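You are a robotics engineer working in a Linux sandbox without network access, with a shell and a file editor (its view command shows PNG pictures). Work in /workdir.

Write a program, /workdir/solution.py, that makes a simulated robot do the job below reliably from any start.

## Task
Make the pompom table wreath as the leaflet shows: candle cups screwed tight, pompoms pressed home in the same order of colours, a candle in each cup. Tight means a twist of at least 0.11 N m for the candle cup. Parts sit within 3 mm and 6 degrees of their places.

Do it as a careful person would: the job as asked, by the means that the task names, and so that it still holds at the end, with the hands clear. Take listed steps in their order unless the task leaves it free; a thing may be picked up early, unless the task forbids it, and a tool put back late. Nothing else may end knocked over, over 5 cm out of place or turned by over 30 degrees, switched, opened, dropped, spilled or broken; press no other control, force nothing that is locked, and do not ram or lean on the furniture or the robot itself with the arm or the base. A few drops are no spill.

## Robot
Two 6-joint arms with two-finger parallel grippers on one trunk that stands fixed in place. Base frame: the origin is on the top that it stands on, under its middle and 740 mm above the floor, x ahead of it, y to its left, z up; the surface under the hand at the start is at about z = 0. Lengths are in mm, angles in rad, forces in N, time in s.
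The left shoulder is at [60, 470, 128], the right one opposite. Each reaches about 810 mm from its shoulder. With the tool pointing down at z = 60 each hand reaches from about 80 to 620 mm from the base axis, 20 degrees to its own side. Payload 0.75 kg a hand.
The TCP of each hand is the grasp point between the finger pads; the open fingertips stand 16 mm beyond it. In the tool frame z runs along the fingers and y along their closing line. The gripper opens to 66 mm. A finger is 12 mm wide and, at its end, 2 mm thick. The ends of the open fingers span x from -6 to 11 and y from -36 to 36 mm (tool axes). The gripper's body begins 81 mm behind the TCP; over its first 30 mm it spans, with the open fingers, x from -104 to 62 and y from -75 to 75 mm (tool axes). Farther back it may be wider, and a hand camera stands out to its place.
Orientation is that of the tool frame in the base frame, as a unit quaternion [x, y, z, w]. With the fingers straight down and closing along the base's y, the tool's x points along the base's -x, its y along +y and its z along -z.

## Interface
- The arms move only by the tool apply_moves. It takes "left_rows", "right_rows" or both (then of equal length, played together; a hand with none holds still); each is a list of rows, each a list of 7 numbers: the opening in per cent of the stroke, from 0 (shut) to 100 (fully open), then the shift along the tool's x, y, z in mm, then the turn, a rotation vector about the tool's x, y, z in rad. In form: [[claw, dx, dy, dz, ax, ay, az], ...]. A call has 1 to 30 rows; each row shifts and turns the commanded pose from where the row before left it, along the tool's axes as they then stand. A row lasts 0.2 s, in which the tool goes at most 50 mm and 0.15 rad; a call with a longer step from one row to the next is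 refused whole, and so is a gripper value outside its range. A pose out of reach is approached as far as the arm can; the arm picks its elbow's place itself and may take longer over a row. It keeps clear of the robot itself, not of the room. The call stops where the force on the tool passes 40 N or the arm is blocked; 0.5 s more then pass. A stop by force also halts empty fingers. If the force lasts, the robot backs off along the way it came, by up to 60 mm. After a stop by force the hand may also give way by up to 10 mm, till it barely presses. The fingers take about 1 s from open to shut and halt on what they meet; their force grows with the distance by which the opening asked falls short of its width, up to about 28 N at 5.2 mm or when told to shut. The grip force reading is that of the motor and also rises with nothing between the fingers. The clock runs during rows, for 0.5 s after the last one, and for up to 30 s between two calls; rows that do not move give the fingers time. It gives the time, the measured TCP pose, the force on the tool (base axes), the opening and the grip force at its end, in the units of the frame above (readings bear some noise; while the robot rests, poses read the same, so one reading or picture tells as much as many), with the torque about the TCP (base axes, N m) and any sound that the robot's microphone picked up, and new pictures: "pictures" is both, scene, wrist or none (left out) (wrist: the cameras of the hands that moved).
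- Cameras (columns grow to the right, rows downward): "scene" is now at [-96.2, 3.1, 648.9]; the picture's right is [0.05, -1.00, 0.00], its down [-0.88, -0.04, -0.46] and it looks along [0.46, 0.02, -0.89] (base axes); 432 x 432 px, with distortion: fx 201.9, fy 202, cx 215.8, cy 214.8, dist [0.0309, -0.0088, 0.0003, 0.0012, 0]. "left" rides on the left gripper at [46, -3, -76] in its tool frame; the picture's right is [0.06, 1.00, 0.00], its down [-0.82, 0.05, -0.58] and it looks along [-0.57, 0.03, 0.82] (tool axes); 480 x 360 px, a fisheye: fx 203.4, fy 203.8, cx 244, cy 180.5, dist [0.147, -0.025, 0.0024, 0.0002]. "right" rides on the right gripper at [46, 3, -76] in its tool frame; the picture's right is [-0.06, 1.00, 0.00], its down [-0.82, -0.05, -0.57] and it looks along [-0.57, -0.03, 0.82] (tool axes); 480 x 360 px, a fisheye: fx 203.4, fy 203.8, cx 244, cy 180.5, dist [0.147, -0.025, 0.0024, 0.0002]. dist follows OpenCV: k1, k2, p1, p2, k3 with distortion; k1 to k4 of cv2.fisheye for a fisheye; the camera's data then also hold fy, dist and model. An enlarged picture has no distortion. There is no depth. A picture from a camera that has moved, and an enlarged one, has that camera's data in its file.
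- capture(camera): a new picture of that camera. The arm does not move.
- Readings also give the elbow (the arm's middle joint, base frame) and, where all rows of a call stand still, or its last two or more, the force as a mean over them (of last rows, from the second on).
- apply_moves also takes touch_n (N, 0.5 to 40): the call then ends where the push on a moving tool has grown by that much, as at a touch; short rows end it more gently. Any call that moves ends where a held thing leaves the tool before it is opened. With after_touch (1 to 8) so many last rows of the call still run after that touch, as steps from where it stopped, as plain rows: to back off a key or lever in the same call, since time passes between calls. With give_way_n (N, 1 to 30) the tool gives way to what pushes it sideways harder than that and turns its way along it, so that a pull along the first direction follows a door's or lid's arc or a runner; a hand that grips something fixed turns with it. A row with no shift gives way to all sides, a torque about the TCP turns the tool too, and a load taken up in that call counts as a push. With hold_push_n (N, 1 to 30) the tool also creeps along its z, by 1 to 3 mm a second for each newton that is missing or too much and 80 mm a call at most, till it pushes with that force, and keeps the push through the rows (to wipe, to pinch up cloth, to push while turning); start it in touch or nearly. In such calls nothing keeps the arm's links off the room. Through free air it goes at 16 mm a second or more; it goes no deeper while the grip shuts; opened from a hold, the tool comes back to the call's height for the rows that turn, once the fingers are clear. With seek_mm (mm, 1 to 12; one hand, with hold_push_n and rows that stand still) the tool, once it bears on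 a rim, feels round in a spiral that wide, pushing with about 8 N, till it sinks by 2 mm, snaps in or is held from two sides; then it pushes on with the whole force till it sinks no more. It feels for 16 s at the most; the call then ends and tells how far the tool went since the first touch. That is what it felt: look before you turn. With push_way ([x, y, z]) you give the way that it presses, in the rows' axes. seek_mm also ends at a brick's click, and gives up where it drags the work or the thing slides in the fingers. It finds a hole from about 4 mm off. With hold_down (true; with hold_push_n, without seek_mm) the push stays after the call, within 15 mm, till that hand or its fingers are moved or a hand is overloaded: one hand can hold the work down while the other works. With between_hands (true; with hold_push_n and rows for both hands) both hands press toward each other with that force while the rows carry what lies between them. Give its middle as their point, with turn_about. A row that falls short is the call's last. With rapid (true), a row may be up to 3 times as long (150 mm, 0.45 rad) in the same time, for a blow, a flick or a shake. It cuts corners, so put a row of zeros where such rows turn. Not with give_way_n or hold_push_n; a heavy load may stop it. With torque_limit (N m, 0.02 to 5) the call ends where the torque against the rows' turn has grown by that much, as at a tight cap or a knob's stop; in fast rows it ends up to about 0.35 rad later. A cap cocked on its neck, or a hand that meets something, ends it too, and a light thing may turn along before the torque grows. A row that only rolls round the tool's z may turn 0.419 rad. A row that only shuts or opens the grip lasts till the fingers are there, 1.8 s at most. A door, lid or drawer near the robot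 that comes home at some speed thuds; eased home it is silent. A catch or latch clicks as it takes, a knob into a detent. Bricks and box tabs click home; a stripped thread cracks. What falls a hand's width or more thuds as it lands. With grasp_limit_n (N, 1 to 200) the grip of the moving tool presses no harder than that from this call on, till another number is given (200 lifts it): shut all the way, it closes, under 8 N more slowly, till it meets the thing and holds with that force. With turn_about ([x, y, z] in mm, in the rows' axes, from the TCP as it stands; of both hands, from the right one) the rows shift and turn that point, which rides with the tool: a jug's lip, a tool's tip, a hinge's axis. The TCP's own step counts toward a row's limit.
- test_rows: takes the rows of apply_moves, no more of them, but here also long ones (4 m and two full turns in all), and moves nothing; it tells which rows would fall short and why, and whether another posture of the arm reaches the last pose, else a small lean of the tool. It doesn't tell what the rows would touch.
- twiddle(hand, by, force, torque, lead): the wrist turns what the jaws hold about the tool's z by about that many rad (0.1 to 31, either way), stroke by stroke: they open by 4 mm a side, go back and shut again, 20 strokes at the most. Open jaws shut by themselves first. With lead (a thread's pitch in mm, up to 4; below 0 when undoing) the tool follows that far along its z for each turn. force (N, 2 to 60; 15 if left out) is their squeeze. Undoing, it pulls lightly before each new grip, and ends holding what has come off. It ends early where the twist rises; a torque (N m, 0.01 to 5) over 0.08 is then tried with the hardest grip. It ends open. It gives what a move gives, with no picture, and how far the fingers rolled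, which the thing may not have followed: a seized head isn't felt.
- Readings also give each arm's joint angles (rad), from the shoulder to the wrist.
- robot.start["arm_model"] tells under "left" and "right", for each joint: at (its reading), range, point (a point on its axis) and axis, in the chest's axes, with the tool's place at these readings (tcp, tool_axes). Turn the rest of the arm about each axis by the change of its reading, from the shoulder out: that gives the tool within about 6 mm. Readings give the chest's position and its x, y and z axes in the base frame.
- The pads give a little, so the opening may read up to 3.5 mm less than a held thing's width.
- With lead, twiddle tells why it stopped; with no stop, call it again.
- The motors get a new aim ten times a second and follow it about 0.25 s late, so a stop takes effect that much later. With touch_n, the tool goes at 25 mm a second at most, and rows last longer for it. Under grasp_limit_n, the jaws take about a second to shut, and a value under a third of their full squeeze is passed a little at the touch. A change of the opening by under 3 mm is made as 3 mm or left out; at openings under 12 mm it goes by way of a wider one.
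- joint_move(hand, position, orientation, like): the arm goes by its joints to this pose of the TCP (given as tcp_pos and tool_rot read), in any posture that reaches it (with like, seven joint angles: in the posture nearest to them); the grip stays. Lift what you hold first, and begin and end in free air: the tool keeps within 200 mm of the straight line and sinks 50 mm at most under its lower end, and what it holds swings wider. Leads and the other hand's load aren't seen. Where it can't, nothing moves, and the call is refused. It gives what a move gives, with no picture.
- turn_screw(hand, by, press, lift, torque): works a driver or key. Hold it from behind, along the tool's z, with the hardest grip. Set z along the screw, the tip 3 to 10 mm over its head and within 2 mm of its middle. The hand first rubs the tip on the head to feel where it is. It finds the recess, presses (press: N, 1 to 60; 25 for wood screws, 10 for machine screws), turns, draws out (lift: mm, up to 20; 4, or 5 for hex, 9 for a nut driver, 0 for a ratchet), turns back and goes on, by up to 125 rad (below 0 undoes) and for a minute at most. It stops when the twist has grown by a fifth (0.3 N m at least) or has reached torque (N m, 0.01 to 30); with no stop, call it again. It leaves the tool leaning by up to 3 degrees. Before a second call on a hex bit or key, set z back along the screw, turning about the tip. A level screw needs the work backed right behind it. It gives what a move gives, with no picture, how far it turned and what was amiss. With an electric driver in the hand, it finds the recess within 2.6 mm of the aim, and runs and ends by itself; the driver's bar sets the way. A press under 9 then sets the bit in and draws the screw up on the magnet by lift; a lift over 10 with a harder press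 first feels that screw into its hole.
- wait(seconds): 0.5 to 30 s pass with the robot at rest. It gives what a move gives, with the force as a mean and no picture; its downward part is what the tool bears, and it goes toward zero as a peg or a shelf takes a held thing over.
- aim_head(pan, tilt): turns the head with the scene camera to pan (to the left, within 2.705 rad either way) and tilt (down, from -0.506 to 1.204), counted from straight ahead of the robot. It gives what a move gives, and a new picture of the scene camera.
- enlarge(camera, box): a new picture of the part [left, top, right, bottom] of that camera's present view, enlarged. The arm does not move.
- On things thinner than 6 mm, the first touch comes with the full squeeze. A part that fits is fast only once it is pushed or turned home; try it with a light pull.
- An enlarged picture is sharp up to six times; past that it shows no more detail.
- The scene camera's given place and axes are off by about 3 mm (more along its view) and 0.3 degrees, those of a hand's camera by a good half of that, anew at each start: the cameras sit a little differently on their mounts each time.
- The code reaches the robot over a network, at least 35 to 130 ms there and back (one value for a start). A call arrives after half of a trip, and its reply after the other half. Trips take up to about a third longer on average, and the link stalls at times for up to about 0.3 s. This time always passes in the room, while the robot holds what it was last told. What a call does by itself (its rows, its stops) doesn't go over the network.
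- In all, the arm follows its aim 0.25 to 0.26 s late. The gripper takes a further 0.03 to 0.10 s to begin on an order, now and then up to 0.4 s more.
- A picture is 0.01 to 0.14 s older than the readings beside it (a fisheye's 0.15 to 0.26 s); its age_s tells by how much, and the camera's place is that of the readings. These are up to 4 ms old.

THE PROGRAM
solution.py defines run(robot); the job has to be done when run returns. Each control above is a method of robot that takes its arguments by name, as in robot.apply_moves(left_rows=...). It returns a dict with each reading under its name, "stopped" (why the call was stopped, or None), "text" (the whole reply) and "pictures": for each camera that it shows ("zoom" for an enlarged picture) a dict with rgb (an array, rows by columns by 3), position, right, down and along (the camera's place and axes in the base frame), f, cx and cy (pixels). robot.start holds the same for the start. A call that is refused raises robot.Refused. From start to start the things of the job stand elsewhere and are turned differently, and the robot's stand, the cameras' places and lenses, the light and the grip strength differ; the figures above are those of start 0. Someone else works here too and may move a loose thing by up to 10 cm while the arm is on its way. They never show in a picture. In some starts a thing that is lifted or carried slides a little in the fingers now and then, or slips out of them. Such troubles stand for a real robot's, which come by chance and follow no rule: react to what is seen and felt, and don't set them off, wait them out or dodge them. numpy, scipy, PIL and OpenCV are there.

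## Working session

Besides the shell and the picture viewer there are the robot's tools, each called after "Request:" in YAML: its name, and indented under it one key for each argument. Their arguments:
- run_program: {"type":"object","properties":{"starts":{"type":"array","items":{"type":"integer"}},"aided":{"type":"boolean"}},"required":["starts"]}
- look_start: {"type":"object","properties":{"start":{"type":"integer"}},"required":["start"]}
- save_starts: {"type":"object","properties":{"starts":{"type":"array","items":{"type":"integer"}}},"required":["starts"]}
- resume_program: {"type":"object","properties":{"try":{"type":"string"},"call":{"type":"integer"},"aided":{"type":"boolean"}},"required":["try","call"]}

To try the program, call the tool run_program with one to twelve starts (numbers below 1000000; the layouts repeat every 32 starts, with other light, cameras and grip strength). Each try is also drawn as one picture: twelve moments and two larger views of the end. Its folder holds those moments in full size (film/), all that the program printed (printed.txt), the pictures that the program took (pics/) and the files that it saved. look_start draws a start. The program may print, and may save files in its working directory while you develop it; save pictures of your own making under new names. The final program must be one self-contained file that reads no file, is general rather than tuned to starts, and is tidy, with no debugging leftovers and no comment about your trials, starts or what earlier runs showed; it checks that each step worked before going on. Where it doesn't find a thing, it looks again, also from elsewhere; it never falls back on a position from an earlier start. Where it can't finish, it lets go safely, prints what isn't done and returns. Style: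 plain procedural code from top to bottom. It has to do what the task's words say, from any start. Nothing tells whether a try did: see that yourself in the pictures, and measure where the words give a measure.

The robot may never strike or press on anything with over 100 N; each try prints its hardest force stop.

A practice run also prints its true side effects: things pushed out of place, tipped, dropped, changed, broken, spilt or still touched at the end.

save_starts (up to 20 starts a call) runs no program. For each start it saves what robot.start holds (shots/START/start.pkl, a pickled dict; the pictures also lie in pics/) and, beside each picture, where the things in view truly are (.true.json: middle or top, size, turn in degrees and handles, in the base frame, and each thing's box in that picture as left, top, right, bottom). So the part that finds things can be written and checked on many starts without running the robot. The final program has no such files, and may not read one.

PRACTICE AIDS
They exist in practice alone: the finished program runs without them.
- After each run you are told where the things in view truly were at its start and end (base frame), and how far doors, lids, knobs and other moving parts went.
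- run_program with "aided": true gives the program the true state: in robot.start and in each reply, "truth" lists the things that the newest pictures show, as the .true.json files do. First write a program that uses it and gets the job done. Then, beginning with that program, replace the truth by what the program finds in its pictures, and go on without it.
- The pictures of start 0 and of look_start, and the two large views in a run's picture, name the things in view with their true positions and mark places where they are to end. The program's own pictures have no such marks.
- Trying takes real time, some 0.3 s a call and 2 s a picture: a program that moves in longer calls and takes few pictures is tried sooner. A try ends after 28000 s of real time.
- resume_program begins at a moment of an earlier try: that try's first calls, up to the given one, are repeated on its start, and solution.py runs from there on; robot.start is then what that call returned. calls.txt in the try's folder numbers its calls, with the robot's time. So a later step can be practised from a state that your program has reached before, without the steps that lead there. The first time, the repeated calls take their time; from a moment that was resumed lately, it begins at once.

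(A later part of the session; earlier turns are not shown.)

```bash
cd /workdir && ls && wc -l src/*.py dev/*.py && cat mk.sh
```

```text
dev
mk.sh
pics
runs
shots
solution.py
src
start0
t1.py
t_list.py
v
  180 src/a_geom.py
  165 src/b_move.py
  196 src/c_calib.py
  337 src/d_see.py
   45 dev/ba.py
   56 dev/cam0.py
   19 dev/common.py
   16 dev/e10.py
   26 dev/e2.py
   28 dev/e3.py
   16 dev/e4.py
   41 dev/e5.py
  117 dev/e6.py
  101 dev/e7.py
   91 dev/e8.py
   25 dev/e9.py
   22 dev/h6.py
   30 dev/h8.py
   31 dev/kin0.py
   35 dev/logwrap.py
   34 dev/stiff.py
   43 dev/surv.py
   37 dev/util.py
 1691 total
#!/bin/bash
# usage: mk.sh extra files...
cat src/*.py "$@" dev/logwrap.py > solution.py
```

```bash
cd /workdir && cat src/a_geom.py src/b_move.py
```

```text
from types import SimpleNamespace

import cv2
import numpy as np
from scipy.linalg import block_diag
from scipy.spatial.transform import Rotation

UP = np.array([0.0, 0.0, 1.0])
SIDE = {"left": 1.0, "right": -1.0}

# The arm: link lengths and joint ranges (waist, shoulder, elbow, forearm, pitch, roll).
UPPER_ARM = np.array([60.0, 0.0, 300.0])
FOREARM = 300.0
HAND = 200.0
Q_LOW = np.array([-3.05, -1.81, 0.035, -3.05, -1.83, -3.05])
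Q_HIGH = np.array([3.05, 1.22, 3.10, 3.05, 2.19, 3.05])
STROKE = 66.0


def unit(v):
    v = np.asarray(v, float)
    return v / np.maximum(np.linalg.norm(v, axis=-1, keepdims=True), 1e-12)


def norm(v):
    return np.linalg.norm(v, axis=-1)


def turn(vector):
    return Rotation.from_rotvec(vector).as_matrix()


def turn_between(a, b):
    """Rotation vector that takes the frame a to the frame b."""
    return Rotation.from_matrix(b @ np.swapaxes(a, -1, -2)).as_rotvec()


def angle_between(a, b):
    return np.arccos(np.clip((unit(a) * unit(b)).sum(-1), -1, 1))


def about_y(a):
    c, s, o = np.cos(a), np.sin(a), np.zeros_like(a)
    return np.stack([c, o, s, o, o + 1, o, -s, o, c], -1).reshape(np.shape(a) + (3, 3))


def about_z(a):
    c, s, o = np.cos(a), np.sin(a), np.zeros_like(a)
    return np.stack([c, -s, o, s, c, o, o, o, o + 1], -1).reshape(np.shape(a) + (3, 3))


def shoulder_of(hand):
    return np.array([60.0, 470.0 * SIDE[hand], 128.0])


def chain(hand, q):
    """Tool frame, TCP, elbow, wrist and joint axes for joint angles of shape (..., 6)."""
    q, s = np.asarray(q, float), SIDE[hand]
    waist = about_z(-s * q[..., 0])
    upper = waist @ about_y(q[..., 1])
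    fore = upper @ about_y(q[..., 2])
    twisted = fore @ about_z(-s * q[..., 3])
    frame = twisted @ about_y(q[..., 4]) @ about_z(-s * q[..., 5])
    elbow = shoulder_of(hand) + upper @ UPPER_ARM
    wrist = elbow + FOREARM * fore[..., 2]
    axes = [-s * waist[..., 2], waist[..., 1], waist[..., 1], -s * fore[..., 2], twisted[..., 1], -s * frame[..., 2]]
    return frame, wrist + HAND * frame[..., 2], elbow, wrist, np.stack(axes, -2)


def jacobian(hand, q, point=None):
    _, tcp, elbow, wrist, axes = chain(hand, q)
    pivots = np.array([shoulder_of(hand)] * 2 + [elbow] + [wrist] * 3)
    return np.r_[np.cross(axes, (tcp if point is None else point) - pivots).T, axes.T]


def solve_joints(hand, frame, tcp):
    """Joint angles with the elbow up and the wrist bent forward; NaN where out of reach."""
    s, upper = SIDE[hand], norm(UPPER_ARM)
    bend = np.arctan2(UPPER_ARM[0], UPPER_ARM[2])
    w = tcp - HAND * frame[..., 2] - shoulder_of(hand)
    out, heading = np.hypot(w[..., 0], w[..., 1]), np.arctan2(w[..., 1], w[..., 0])
    cosine = (out ** 2 + w[..., 2] ** 2 - upper ** 2 - FOREARM ** 2) / (2 * upper * FOREARM)
    knee = np.arccos(np.where(np.abs(cosine) <= 1, cosine, np.nan))
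    lean = np.arctan2(out, w[..., 2]) - np.arctan2(FOREARM * np.sin(knee), upper + FOREARM * np.cos(knee))
    m = np.swapaxes(about_z(heading) @ about_y(lean + knee), -1, -2) @ frame
    return np.stack([-s * heading, lean - bend, knee + bend, -s * np.arctan2(m[..., 1, 2], m[..., 0, 2]),
                     np.arccos(np.clip(m[..., 2, 2], -1, 1)), -s * np.arctan2(m[..., 2, 1], -m[..., 2, 0])], -1)


def weight_torque(hand, q):
    """Torque (N m) that the arm's own weight puts on each joint."""
    frame, _, elbow, wrist, axes = chain(hand, q)
    base = shoulder_of(hand)
    masses = [(0.8, (base + elbow) / 2), (0.7, (elbow + wrist) / 2), (0.9, wrist + 85 * frame[..., 2])]
    torques = []
    for joint, (pivot, first) in enumerate([(base, 0), (base, 0), (elbow, 1), (wrist, 2), (wrist, 2), (wrist, 2)]):
        lever = sum(mass * (centre - pivot) for mass, centre in masses[first:])
        torques.append(0.00981 * (np.cross(lever, -UP) * axes[..., joint, :]).sum(-1))
    return np.stack(torques, -1)


def tool_frame(heading, tilt=0.0, lean=0.0):
    """Fingers down with the camera looking toward heading, then swung forward by tilt and sideways by lean."""
    heading, tilt, lean = np.broadcast_arrays(*[np.asarray(a, float) for a in (heading, tilt, lean)])
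    sideways = about_z(np.array(-np.pi / 2)) @ about_y(lean) @ about_z(np.array(np.pi / 2))
    return about_z(heading) @ sideways @ about_y(np.pi - tilt)


# A view is a picture as the robot gives it, with the camera's true frame and place added.

def given_frame(picture):
    u, _, vt = np.linalg.svd(np.array([picture["right"], picture["down"], picture["along"]], float).T)
    return u @ vt


def project(view, points):
    c = (np.asarray(points, float) - view["eye"]) @ view["frame"]
    model, k = view.get("model"), view.get("dist")
    if model == "fisheye":
        radius = np.hypot(c[..., 0], c[..., 1]) + 1e-12
        angle = np.arctan2(radius, c[..., 2])
        a2 = np.minimum(angle * angle, 3.0)
        scale = angle * (1 + a2 * (k[0] + a2 * (k[1] + a2 * (k[2] + a2 * k[3])))) / radius
        x, y = c[..., 0] * scale, c[..., 1] * scale
    else:
        depth = np.maximum(c[..., 2], 1e-3)
        x, y = c[..., 0] / depth, c[..., 1] / depth
        if model == "radial":
            r2 = np.minimum(x * x + y * y, 3.0)
            scale = 1 + r2 * (k[0] + r2 * (k[1] + r2 * k[4]))
            x, y = (x * scale + 2 * k[2] * x * y + k[3] * (r2 + 2 * x * x),
                    y * scale + k[2] * (r2 + 2 * y * y) + 2 * k[3] * x * y)
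    return np.stack([view["f"] * x + view["cx"], view.get("fy", view["f"]) * y + view["cy"]], -1)


def rays(view, pixels):
    pixels = np.asarray(pixels, float)
    model, k = view.get("model"), view.get("dist")
    x = (pixels[..., 0] - view["cx"]) / view["f"]
    y = (pixels[..., 1] - view["cy"]) / view.get("fy", view["f"])
    if model == "fisheye":
        radius = np.hypot(x, y) + 1e-12
        angle = radius
        for _ in range(10):
            a2 = angle * angle
            angle = radius / (1 + a2 * (k[0] + a2 * (k[1] + a2 * (k[2] + a2 * k[3]))))
        local = np.stack([x / radius * np.sin(angle), y / radius * np.sin(angle), np.cos(angle)], -1)
    else:
        x0, y0 = x, y
        for _ in range(8 if model == "radial" else 0):
            r2 = x * x + y * y
            scale = 1 + r2 * (k[0] + r2 * (k[1] + r2 * k[4]))
            x, y = ((x0 - 2 * k[2] * x * y - k[3] * (r2 + 2 * x * x)) / scale,
                    (y0 - k[2] * (r2 + 2 * y * y) - 2 * k[3] * x * y) / scale)
        local = unit(np.stack([x, y, np.ones_like(x)], -1))
    return local @ view["frame"].T


def at_height(view, pixels, z):
    ray = rays(view, pixels)
    return view["eye"] + ray * ((z - view["eye"][2]) / np.minimum(ray[..., 2], -1e-6))[..., None]


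def sample(image, pixels):
    """Image values at pixel places of any shape; zero outside the image."""
    pixels = np.asarray(pixels, np.float32)
    flat = np.clip(pixels.reshape(-1, 2), -9, 9999)
    padded = np.zeros((-(-len(flat) // 256) * 256, 2), np.float32)
    padded[:len(flat)] = flat
    grid = padded.reshape(-1, 256, 2)
    values = cv2.remap(image, grid[..., 0], grid[..., 1], cv2.INTER_LINEAR)
    return values.reshape((-1,) + image.shape[2:])[:len(flat)].reshape(pixels.shape[:-1] + image.shape[2:])


def in_picture(view, pixels, border=2):
    rows, columns = view["rgb"].shape[:2]
    return ((pixels[..., 0] > border) & (pixels[..., 0] < columns - 1 - border)
            & (pixels[..., 1] > border) & (pixels[..., 1] < rows - 1 - border))


# ---------------------------------------------------------------------------------------------------------------------
# Moving an arm. Its error model is a vector: joint zeros, hand camera shift and turn, base shift, flex under the
# arm's weight, and the play that the joints have taken up in the present posture.

ZEROS, EYE_SHIFT, EYE_TURN, BASE_SHIFT, FLEX, PLAY = (slice(0, 6), slice(6, 9), slice(9, 12), slice(12, 15),
                                                       slice(15, 18), slice(18, 24))
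ERROR_SPREAD = np.array([0.025, 0.025, 0.025, 0.06, 0.04, 0.06] + [1.5] * 3 + [0.003] * 3 + [4.0, 4.0, 1.5]
                        + [0.001, 0.002, 0.008] + [0.0006, 0.0006, 0.0008, 0.0015, 0.0012, 0.0015])
SAG = np.array([0.0, 2.9, 2.3, 12.0, 12.0, 0.0]) / 1000
GIVE = np.array([7.5, 2.9, 2.3, 18.0, 12.0, 40.0]) / 1000
FRICTION = np.array([4.0, 12.5, 5.0, 2.5, 3.5, 4.5]) / 1000


def make_arm(robot, hand):
    arm = SimpleNamespace(robot=robot, hand=hand, error=np.zeros(24), spread=np.diag(ERROR_SPREAD ** 2),
                          q=None, aim=None, claw=100.0, load=None, gains=None)
    take_reading(arm, robot.start)
    frame, tcp = chain(hand, arm.q)[:2]
    picture = robot.start["pictures"][hand]
    arm.mount_frame = frame.T @ given_frame(picture)
    arm.mount = frame.T @ (np.array(picture["position"]) - tcp)
    return arm


def take_reading(arm, reply):
    """Joint angles from the joint and pose readings together, which is finer than either."""
    hand = arm.hand
    q = np.delete(np.array(reply[hand + "_joint angles"], float), 2)
    frame, tcp = chain(hand, q)[:2]
    miss = np.r_[reply[hand + "_tcp_pos"] - tcp,
                 turn_between(frame, Rotation.from_quat(reply[hand + "_tool_rot"]).as_matrix())]
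    weight = np.array([10.0] * 3 + [1600.0] * 3)
    rows = np.r_[jacobian(hand, q) * weight[:, None], 1600 * np.eye(6)]
    q = q + np.linalg.lstsq(rows, np.r_[miss * weight, np.zeros(6)], rcond=None)[0]
    if arm.q is not None:
        keep = np.ones(24)
        keep[PLAY] = np.exp(-norm(q - arm.q) / 0.3)
        arm.error = arm.error * keep
        arm.spread = arm.spread * np.outer(keep, keep) + np.diag((1 - keep ** 2) * ERROR_SPREAD ** 2)
    arm.q, arm.reply = q, reply
    arm.width = reply[hand + "_gripper_width"]


def joint_error(arm, q, error):
    flex = np.r_[0.0, error[FLEX], error[FLEX][-1], 0.0]
    return error[ZEROS] + error[PLAY] + flex * weight_torque(arm.hand, q)


def tool_pose(arm, q=None, error=None):
    """Where the tool truly is at these joint readings."""
    q, error = arm.q if q is None else q, arm.error if error is None else error
    frame, tcp = chain(arm.hand, q + joint_error(arm, q, error))[:2]
    return frame, tcp + error[BASE_SHIFT]


def joints_for(arm, frame, tcp):
    """The joint readings at which the tool truly has this pose."""
    q = solve_joints(arm.hand, frame, tcp - arm.error[BASE_SHIFT])
    return q - joint_error(arm, q, arm.error)


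def rest_aim(arm, q):
    return q - SAG * weight_torque(arm.hand, q)


def sync_aim(arm):
    """Tell the arm a known aim at its present pose; needed at first and after it has chosen its own."""
    frame, tcp = chain(arm.hand, rest_aim(arm, arm.q))[:2]
    like = np.insert(arm.q, 2, 0.0)
    reply = arm.robot.joint_move(hand=arm.hand, position=tcp.tolist(),
                                 orientation=Rotation.from_matrix(frame).as_quat().tolist(), like=like.tolist())
    arm.aim = frame, tcp
    take_reading(arm, reply)


def play_rows(arm, aims, claws, **options):
    """Send the arm through these joint aims, one row each."""
    frames, tcps = chain(arm.hand, np.asarray(aims))[:2]
    rows, (frame, tcp) = [], arm.aim
    for next_frame, next_tcp, claw in zip(frames, tcps, np.broadcast_to(claws, len(tcps))):
        shift, swing = next_tcp - tcp, turn_between(frame, next_frame)
        parts = int(max(norm(shift) / 49, norm(swing) / 0.148)) + 1
        for _ in range(parts):
            rows.append([float(claw)] + (frame.T @ shift / parts).tolist() + (frame.T @ swing / parts).tolist())
            frame = turn(swing / parts) @ frame
        frame, tcp = next_frame, next_tcp
    arm.aim, arm.claw = (frame, tcp), rows[-1][0]
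    calls = -(-len(rows) // 30)
    size = -(-len(rows) // calls)
    for first in range(0, len(rows), size):
        last_call = first + size >= len(rows)
        extras = options if last_call else {k: v for k, v in options.items() if k != "pictures"}
        reply = arm.robot.apply_moves(**{arm.hand + "_rows": rows[first:first + size]}, **extras)
        take_reading(arm, reply)
        if reply["stopped"]:
            arm.aim = chain(arm.hand, rest_aim(arm, arm.q))[:2]
            break
    return reply


def follow(arm, path, speed=1.0, claw=None, settle=0, **options):
    """Follow a dense joint path, easing in and out and leading each joint by its friction."""
    path = np.vstack([arm.q, path])
    frames, tcps = chain(arm.hand, path)[:2]
    effort = np.maximum.reduce([norm(np.diff(tcps, axis=0)) / 42, norm(turn_between(frames[:-1], frames[1:])) / 0.135,
                                np.abs(np.diff(path, axis=0)).max(1) / 0.2]) / speed + 1e-9
    done = np.r_[0, np.cumsum(effort)]
    ramp = np.array([0.2, 0.5])
    count = int(np.ceil(done[-1]))
    steps = np.r_[0.5, np.ones(max(count - 1, 0)), ramp[::-1]] if done[-1] > 0.4 else np.array([0.7, 0.3])
    marks = np.cumsum(steps) / steps.sum() * done[-1]
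    points = np.stack([np.interp(marks, done, path[:, j]) for j in range(6)], -1)
    aims, lead, previous = [], np.zeros(6), path[0]
    for q in points:
        lead, previous = np.clip(lead + (q - previous) / 0.002, -1, 1), q
        aims.append(rest_aim(arm, q) + FRICTION * lead)
    return play_rows(arm, aims + aims[-1:] * settle, arm.claw if claw is None else claw, **options)


def press_down(arm, frame, tcp, point, force, rows=5, first=0.0, **options):
    """Go to a true pose while bending the soft joints just so that they press straight down with a force."""
    q = joints_for(arm, frame, tcp)
    downward = -jacobian(arm.hand, q, chain(arm.hand, q)[1] + frame @ point)[2] / 1000
    lead = np.clip((q - arm.q) / 0.002 + downward * 10, -1, 1)
    aims = [rest_aim(arm, arm.q + part * (q - arm.q)) + FRICTION * lead + GIVE * downward * (first + part * (force - first))
            for part in np.linspace(0, 1, rows + 1)[1:]]
    return play_rows(arm, aims + aims[-1:] * 2, arm.claw, **options)


def line_path(arm, frame, tcp, start=None):
    """Joint readings along the straight way to a true pose."""
    frame0, tcp0 = start or tool_pose(arm)
    swing = turn_between(frame0, frame)
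    count = int(max(norm(tcp - tcp0) / 8, norm(swing) / 0.05)) + 1
    part = np.arange(1, count + 1)[:, None] / count
    return joints_for(arm, turn(part * swing) @ frame0, tcp0 + part * (tcp - tcp0))


def go_straight(arm, frame, tcp, speed=1.0, **options):
    return follow(arm, line_path(arm, frame, tcp), speed, **options)


def set_claw(arm, width, **options):
    """Open the fingers to a width in mm, or shut them with 0."""
    arm.claw = float(np.clip(100 * width / STROKE, 0, 100))
    reply = arm.robot.apply_moves(**{arm.hand + "_rows": [[arm.claw, 0, 0, 0, 0, 0, 0]]}, **options)
    take_reading(arm, reply)
    return reply


def fine_tune(arm, frame, tcp, point=(0, 0, 0), within=0.6, tries=4):
    """Small corrections until a point of the tool is within a distance, sideways, of where this pose puts it."""
    goal = tcp + frame @ point
    for attempt in range(tries + 1):
        now_frame, now_tcp = tool_pose(arm)
        here = now_tcp + now_frame @ point
        miss = np.r_[goal - here, turn_between(now_frame, frame)]
        if attempt == tries or (norm(miss[:2]) < within and abs(miss[2]) < 3 and norm(miss[3:]) < 0.025):
            return goal - here
        weight = np.array([1, 1, 0.35, 25, 25, 25])
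        rows = np.r_[jacobian(arm.hand, arm.q, here) * weight[:, None], np.diag([150.0, 200, 200, 40, 40, 10])]
        step = np.linalg.lstsq(rows, np.r_[miss * weight, np.zeros(6)], rcond=None)[0]
        follow(arm, [arm.q + step])
```

```bash
cd /workdir && cat src/c_calib.py
```

```text
# ---------------------------------------------------------------------------------------------------------------------
# The kit's board, in its own axes: the origin under the ring's middle, x away from the robot.

BOARD_TOP, RING_TOP, RACK_TOP, STAND_TOP = 9.0, 31.0, 28.0, 33.0
RING_RADIUS, RING_INNER, RING_OUTER = 118.0, 91.0, 145.0
PLACE_ANGLES = np.radians(22.5 * np.arange(16))
PLACES = np.c_[RING_RADIUS * np.cos(PLACE_ANGLES), RING_RADIUS * np.sin(PLACE_ANGLES), np.full(16, RING_TOP)]
STUDS = [2, 6, 10, 14]
RING_HOLES = np.delete(PLACES, STUDS, axis=0)
RACK_HOLES = np.array([[x, y, RACK_TOP] for y in (205, 280, -205, -280) for x in (-115, -40, 35)])
STAND_HOLES = np.array([[x, y, STAND_TOP] for y in (365, -365) for x in (-90, 10)])


def on_board(world, points):
    return np.asarray(points, float) @ about_z(np.array(world.yaw)).T + world.origin


def on_ring(ring, points):
    return np.asarray(points, float) @ about_z(np.array(ring[2])).T + [ring[0], ring[1], 0]


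def all_holes(world, ring):
    return np.r_[on_ring(ring, RING_HOLES), on_board(world, RACK_HOLES)]


def to_board(world, points):
    return (np.asarray(points, float) - world.origin) @ about_z(np.array(world.yaw))


def plan_grid(middle, half, step, z):
    """Points of a level patch, as an image whose columns run along x and rows along y."""
    xs = middle[0] + np.arange(-half[0], half[0] + step / 2, step)
    ys = middle[1] + np.arange(-half[1], half[1] + step / 2, step)
    return np.stack(np.broadcast_arrays(xs[None, :], ys[:, None], np.array(float(z))), -1)


def disc(radius):
    return cv2.getStructuringElement(cv2.MORPH_ELLIPSE, (2 * int(radius) + 1,) * 2)


def find_holes(view, middle, half):
    """Pixel places of the small dark round spots in the wood, looked for in a plan of the picture."""
    step = 0.75
    grid = plan_grid(middle, half, step, RING_TOP)
    plan = cv2.GaussianBlur(sample(view["rgb"], project(view, grid)).astype(np.float32), (0, 0), 1.0)
    red = plan[..., 0]
    around = cv2.morphologyEx(red, cv2.MORPH_CLOSE, np.ones((19, 19), np.uint8))
    wood = (red > 1.3 * plan[..., 2]) & (plan[..., 1] > 0.62 * red) & (red > 60)
    _, labels, stats, _ = cv2.connectedComponentsWithStats((red < 0.78 * around).astype(np.uint8))
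    found = []
    for label, (x, y, w, h, area) in enumerate(stats):
        if not (14 < area < 150 and max(w, h) < 17 and 6 <= x < red.shape[1] - w - 6 and 6 <= y < red.shape[0] - h - 6):
            continue
        box = slice(y - 6, y + h + 6), slice(x - 6, x + w + 6)
        core = cv2.dilate((labels[box] == label).astype(np.uint8), disc(2))
        rim = cv2.dilate(core, disc(3)) > core
        level = np.median(red[box][rim])
        weight = np.clip(1 - red[box] / level - 0.08, 0, 0.25) * core
        if wood[box][rim].mean() > 0.97 and red[box][rim].min() > 0.75 * level and weight.sum() > 3:
            found.append(np.tensordot(weight, grid[box], 2) / weight.sum())
    found = np.reshape(found, (-1, 3))
    found = found[unit(view["eye"] - found)[:, 2] > 0.38]
    return project(view, found)


def hand_view(arm, picture, error=None):
    error = arm.error if error is None else error
    frame, tcp = tool_pose(arm, error=error)
    return dict(picture, frame=frame @ arm.mount_frame @ turn(error[EYE_TURN]),
                eye=tcp + frame @ (arm.mount + error[EYE_SHIFT]))


def rough_pairs(seen, model):
    """Pair seen hole places with the model's, allowing for a shift, turn and stretch of the whole plan."""
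    seen, model = seen[:, 0] + 1j * seen[:, 1], model[:, 0] + 1j * model[:, 1]
    best = (0, None)
    near = np.argwhere(np.abs(seen[:, None] - model) < 50)
    for i, j in near:
        for k, m in near:
            if k <= i or abs(seen[k] - seen[i]) < 80:
                continue
            stretch = (model[m] - model[j]) / (seen[k] - seen[i])
            if abs(stretch - 1) < 0.2:
                gaps = np.abs((model[j] + stretch * (seen - seen[i]))[:, None] - model)
                score = np.clip(1 - (gaps.min(1) / 9) ** 2, 0, 1).sum() - 3 * abs(stretch - 1)
                if score > best[0]:
                    best = (score, gaps)
    if best[0] < 4.5:
        return np.zeros((0, 2), int)
    return np.c_[np.arange(len(seen)), best[1].argmin(1)][best[1].min(1) < 9]


def fit_errors(predict, error, spread, pixels, noise):
    """Iterated Kalman step: the error vector for which the predicted pixel places are the seen ones."""
    estimate, weight = error, np.ones(len(pixels))
    steps = np.sqrt(np.diag(spread)) * 0.01 + 1e-7
    for _ in range(4):
        here = predict(estimate)
        slope = np.stack([(predict(estimate + d) - here).ravel() / d.sum() for d in np.diag(steps)], -1)
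        gain = spread @ slope.T @ np.linalg.inv(slope @ spread @ slope.T + np.diag(np.repeat(noise ** 2 / weight, 2)))
        estimate = error + gain @ ((pixels - here).ravel() + slope @ (estimate - error))
        misses = norm(predict(estimate) - pixels)
        weight = 1 / (1 + (misses / (3 * noise)) ** 2) ** 2
    return estimate, (np.eye(len(error)) - gain @ slope) @ spread, misses


def learn_from(world, arm, picture):
    """Refine the arm's error model and the ring's place on the holes in a hand picture; gives the true view."""
    view = hand_view(arm, picture)
    model = all_holes(world, world.ring)
    rough = np.trace(arm.spread[ZEROS, ZEROS]) > 0.1 * (ERROR_SPREAD[ZEROS] ** 2).sum()
    pixels = find_holes(view, world.origin, (200, 350))
    seen = at_height(view, pixels, RING_TOP - 1.5)
    if rough:
        pairs = rough_pairs(seen, model)
    else:
        gaps = norm(seen[:, None, :2] - model[:, :2])
        pairs = np.c_[np.arange(len(seen)), gaps.argmin(1)][gaps.min(1) < 12]
    view["holes"] = {}
    if len(pairs):
        def predict(both):
            return project(hand_view(arm, picture, both[3:]), all_holes(world, both[:3])[pairs[:, 1]])

        both, spread, misses = fit_errors(predict, np.r_[world.ring, arm.error], block_diag(world.ring_spread, arm.spread),
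                                          pixels[pairs[:, 0]], 0.3)
        if np.median(misses) < 0.8:
            world.ring, world.ring_spread, arm.error, arm.spread = both[:3], spread[:3, :3], both[3:], spread[3:, 3:]
            view = hand_view(arm, picture)
            view["holes"] = {int(j): pixels[i] for (i, j), miss in zip(pairs, misses) if miss < 2}
        dbg("learn", arm.hand, len(pixels), len(pairs), np.median(misses), misses.max(), "pre", norm(seen[pairs[:, 0], :2] - model[pairs[:, 1], :2]).mean(), 'ring', world.ring * [1, 1, 57.3])
    return view


def ring_touched(world):
    world.ring_spread = world.ring_spread + np.diag([2.0, 2.0, 0.015]) ** 2


def look(world, arm):
    return learn_from(world, arm, arm.robot.capture(camera=arm.hand)["pictures"][arm.hand])


def scene_view(world, picture, error=None):
    error = world.scene_error if error is None else error
    return dict(picture, frame=turn(error[:3]) @ given_frame(picture), eye=np.array(picture["position"]) + error[3:])


def zoom_scene(world, points, margin):
    """An enlarged scene picture that holds these points."""
    pixels = project(world.scene, points)
    middle = (pixels.min(0) + pixels.max(0)) / 2
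    half = max((pixels.max(0) - pixels.min(0)).max() / 2 + margin, 36)
    middle = np.clip(middle, half, np.array(world.scene["rgb"].shape[1::-1]) - half)
    box = np.round(np.r_[middle - half, middle + half]).astype(int).tolist()
    return scene_view(world, world.robot.enlarge(camera="scene", box=box)["pictures"]["zoom"])


def find_board(world):
    """Find the ring in the scene picture, take the board's axes from its holes and true up the scene camera."""
    world.scene_error = np.zeros(6)
    picture = world.robot.capture(camera="scene")["pictures"]["scene"]
    world.scene = scene_view(world, picture)
    step = 4.0
    grid = plan_grid((400, 0), (400, 600), step, RING_TOP)
    plan = sample(picture["rgb"], project(world.scene, grid)).astype(np.float32) + 8
    radius = step * np.hypot(*np.mgrid[-42:43, -42:43])
    band = ((radius > RING_INNER) & (radius < RING_OUTER)).astype(np.float32)
    beside = ((radius > RING_INNER - 35) & (radius < RING_OUTER + 18)) * (1 - band)
    score = cv2.filter2D(np.log(plan[..., 0] / plan[..., 2]), -1, band / band.sum() - beside / beside.sum())
    world.origin, world.yaw = grid[np.unravel_index(score.argmax(), score.shape)] * [1, 1, 0], 0.0
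    close = zoom_scene(world, on_board(world, PLACES), 10)
    seen = at_height(close, find_holes(close, world.origin, (150, 150)), RING_TOP)[:, :2]
    seen = seen[np.abs(norm(seen - world.origin[:2]) - RING_RADIUS) < 12]
    if len(seen) < 7:
        return False
    world.origin[:2] = np.linalg.lstsq(np.c_[2 * seen, np.ones(len(seen))], (seen ** 2).sum(1), rcond=None)[0][:2]
    angles = np.arctan2(*(seen - world.origin[:2]).T[::-1])
    rough = np.angle(np.exp(4j * angles).sum()) / 4
    world.yaw = rough + np.angle(np.exp(16j * (angles - rough)).sum()) / 16
    world.ring, world.ring_spread = np.r_[world.origin[:2], world.yaw], np.diag([0.2, 0.2, 0.001]) ** 2
    model = all_holes(world, world.ring)
    views = [close] + [zoom_scene(world, on_board(world, RACK_HOLES[part]), 10) for part in (slice(6), slice(6, 12))]
    points, directions = [], []
    for view in views:
        pixels = find_holes(view, world.origin, (150, 320))
        gaps = norm(at_height(view, pixels, RING_TOP - 1.5)[:, None, :2] - model[:, :2])
        points += list(model[gaps.argmin(1)][gaps.min(1) < 9])
        directions += list(rays(view, pixels)[gaps.min(1) < 9])
    pixels = project(close, close["eye"] + np.array(directions))
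    spread = np.diag(np.array([0.006] * 3 + [5.0] * 3) ** 2)
    world.scene_error, _, misses = fit_errors(lambda e: project(scene_view(world, close, e), points), np.zeros(6), spread,
                                              pixels, 0.4)
    world.scene = scene_view(world, picture)
    dbg("board", world.origin, world.yaw, len(points), np.median(misses), misses.max(), world.scene_error * [57, 57, 57, 1, 1, 1])
    return np.median(misses) < 1.2
```

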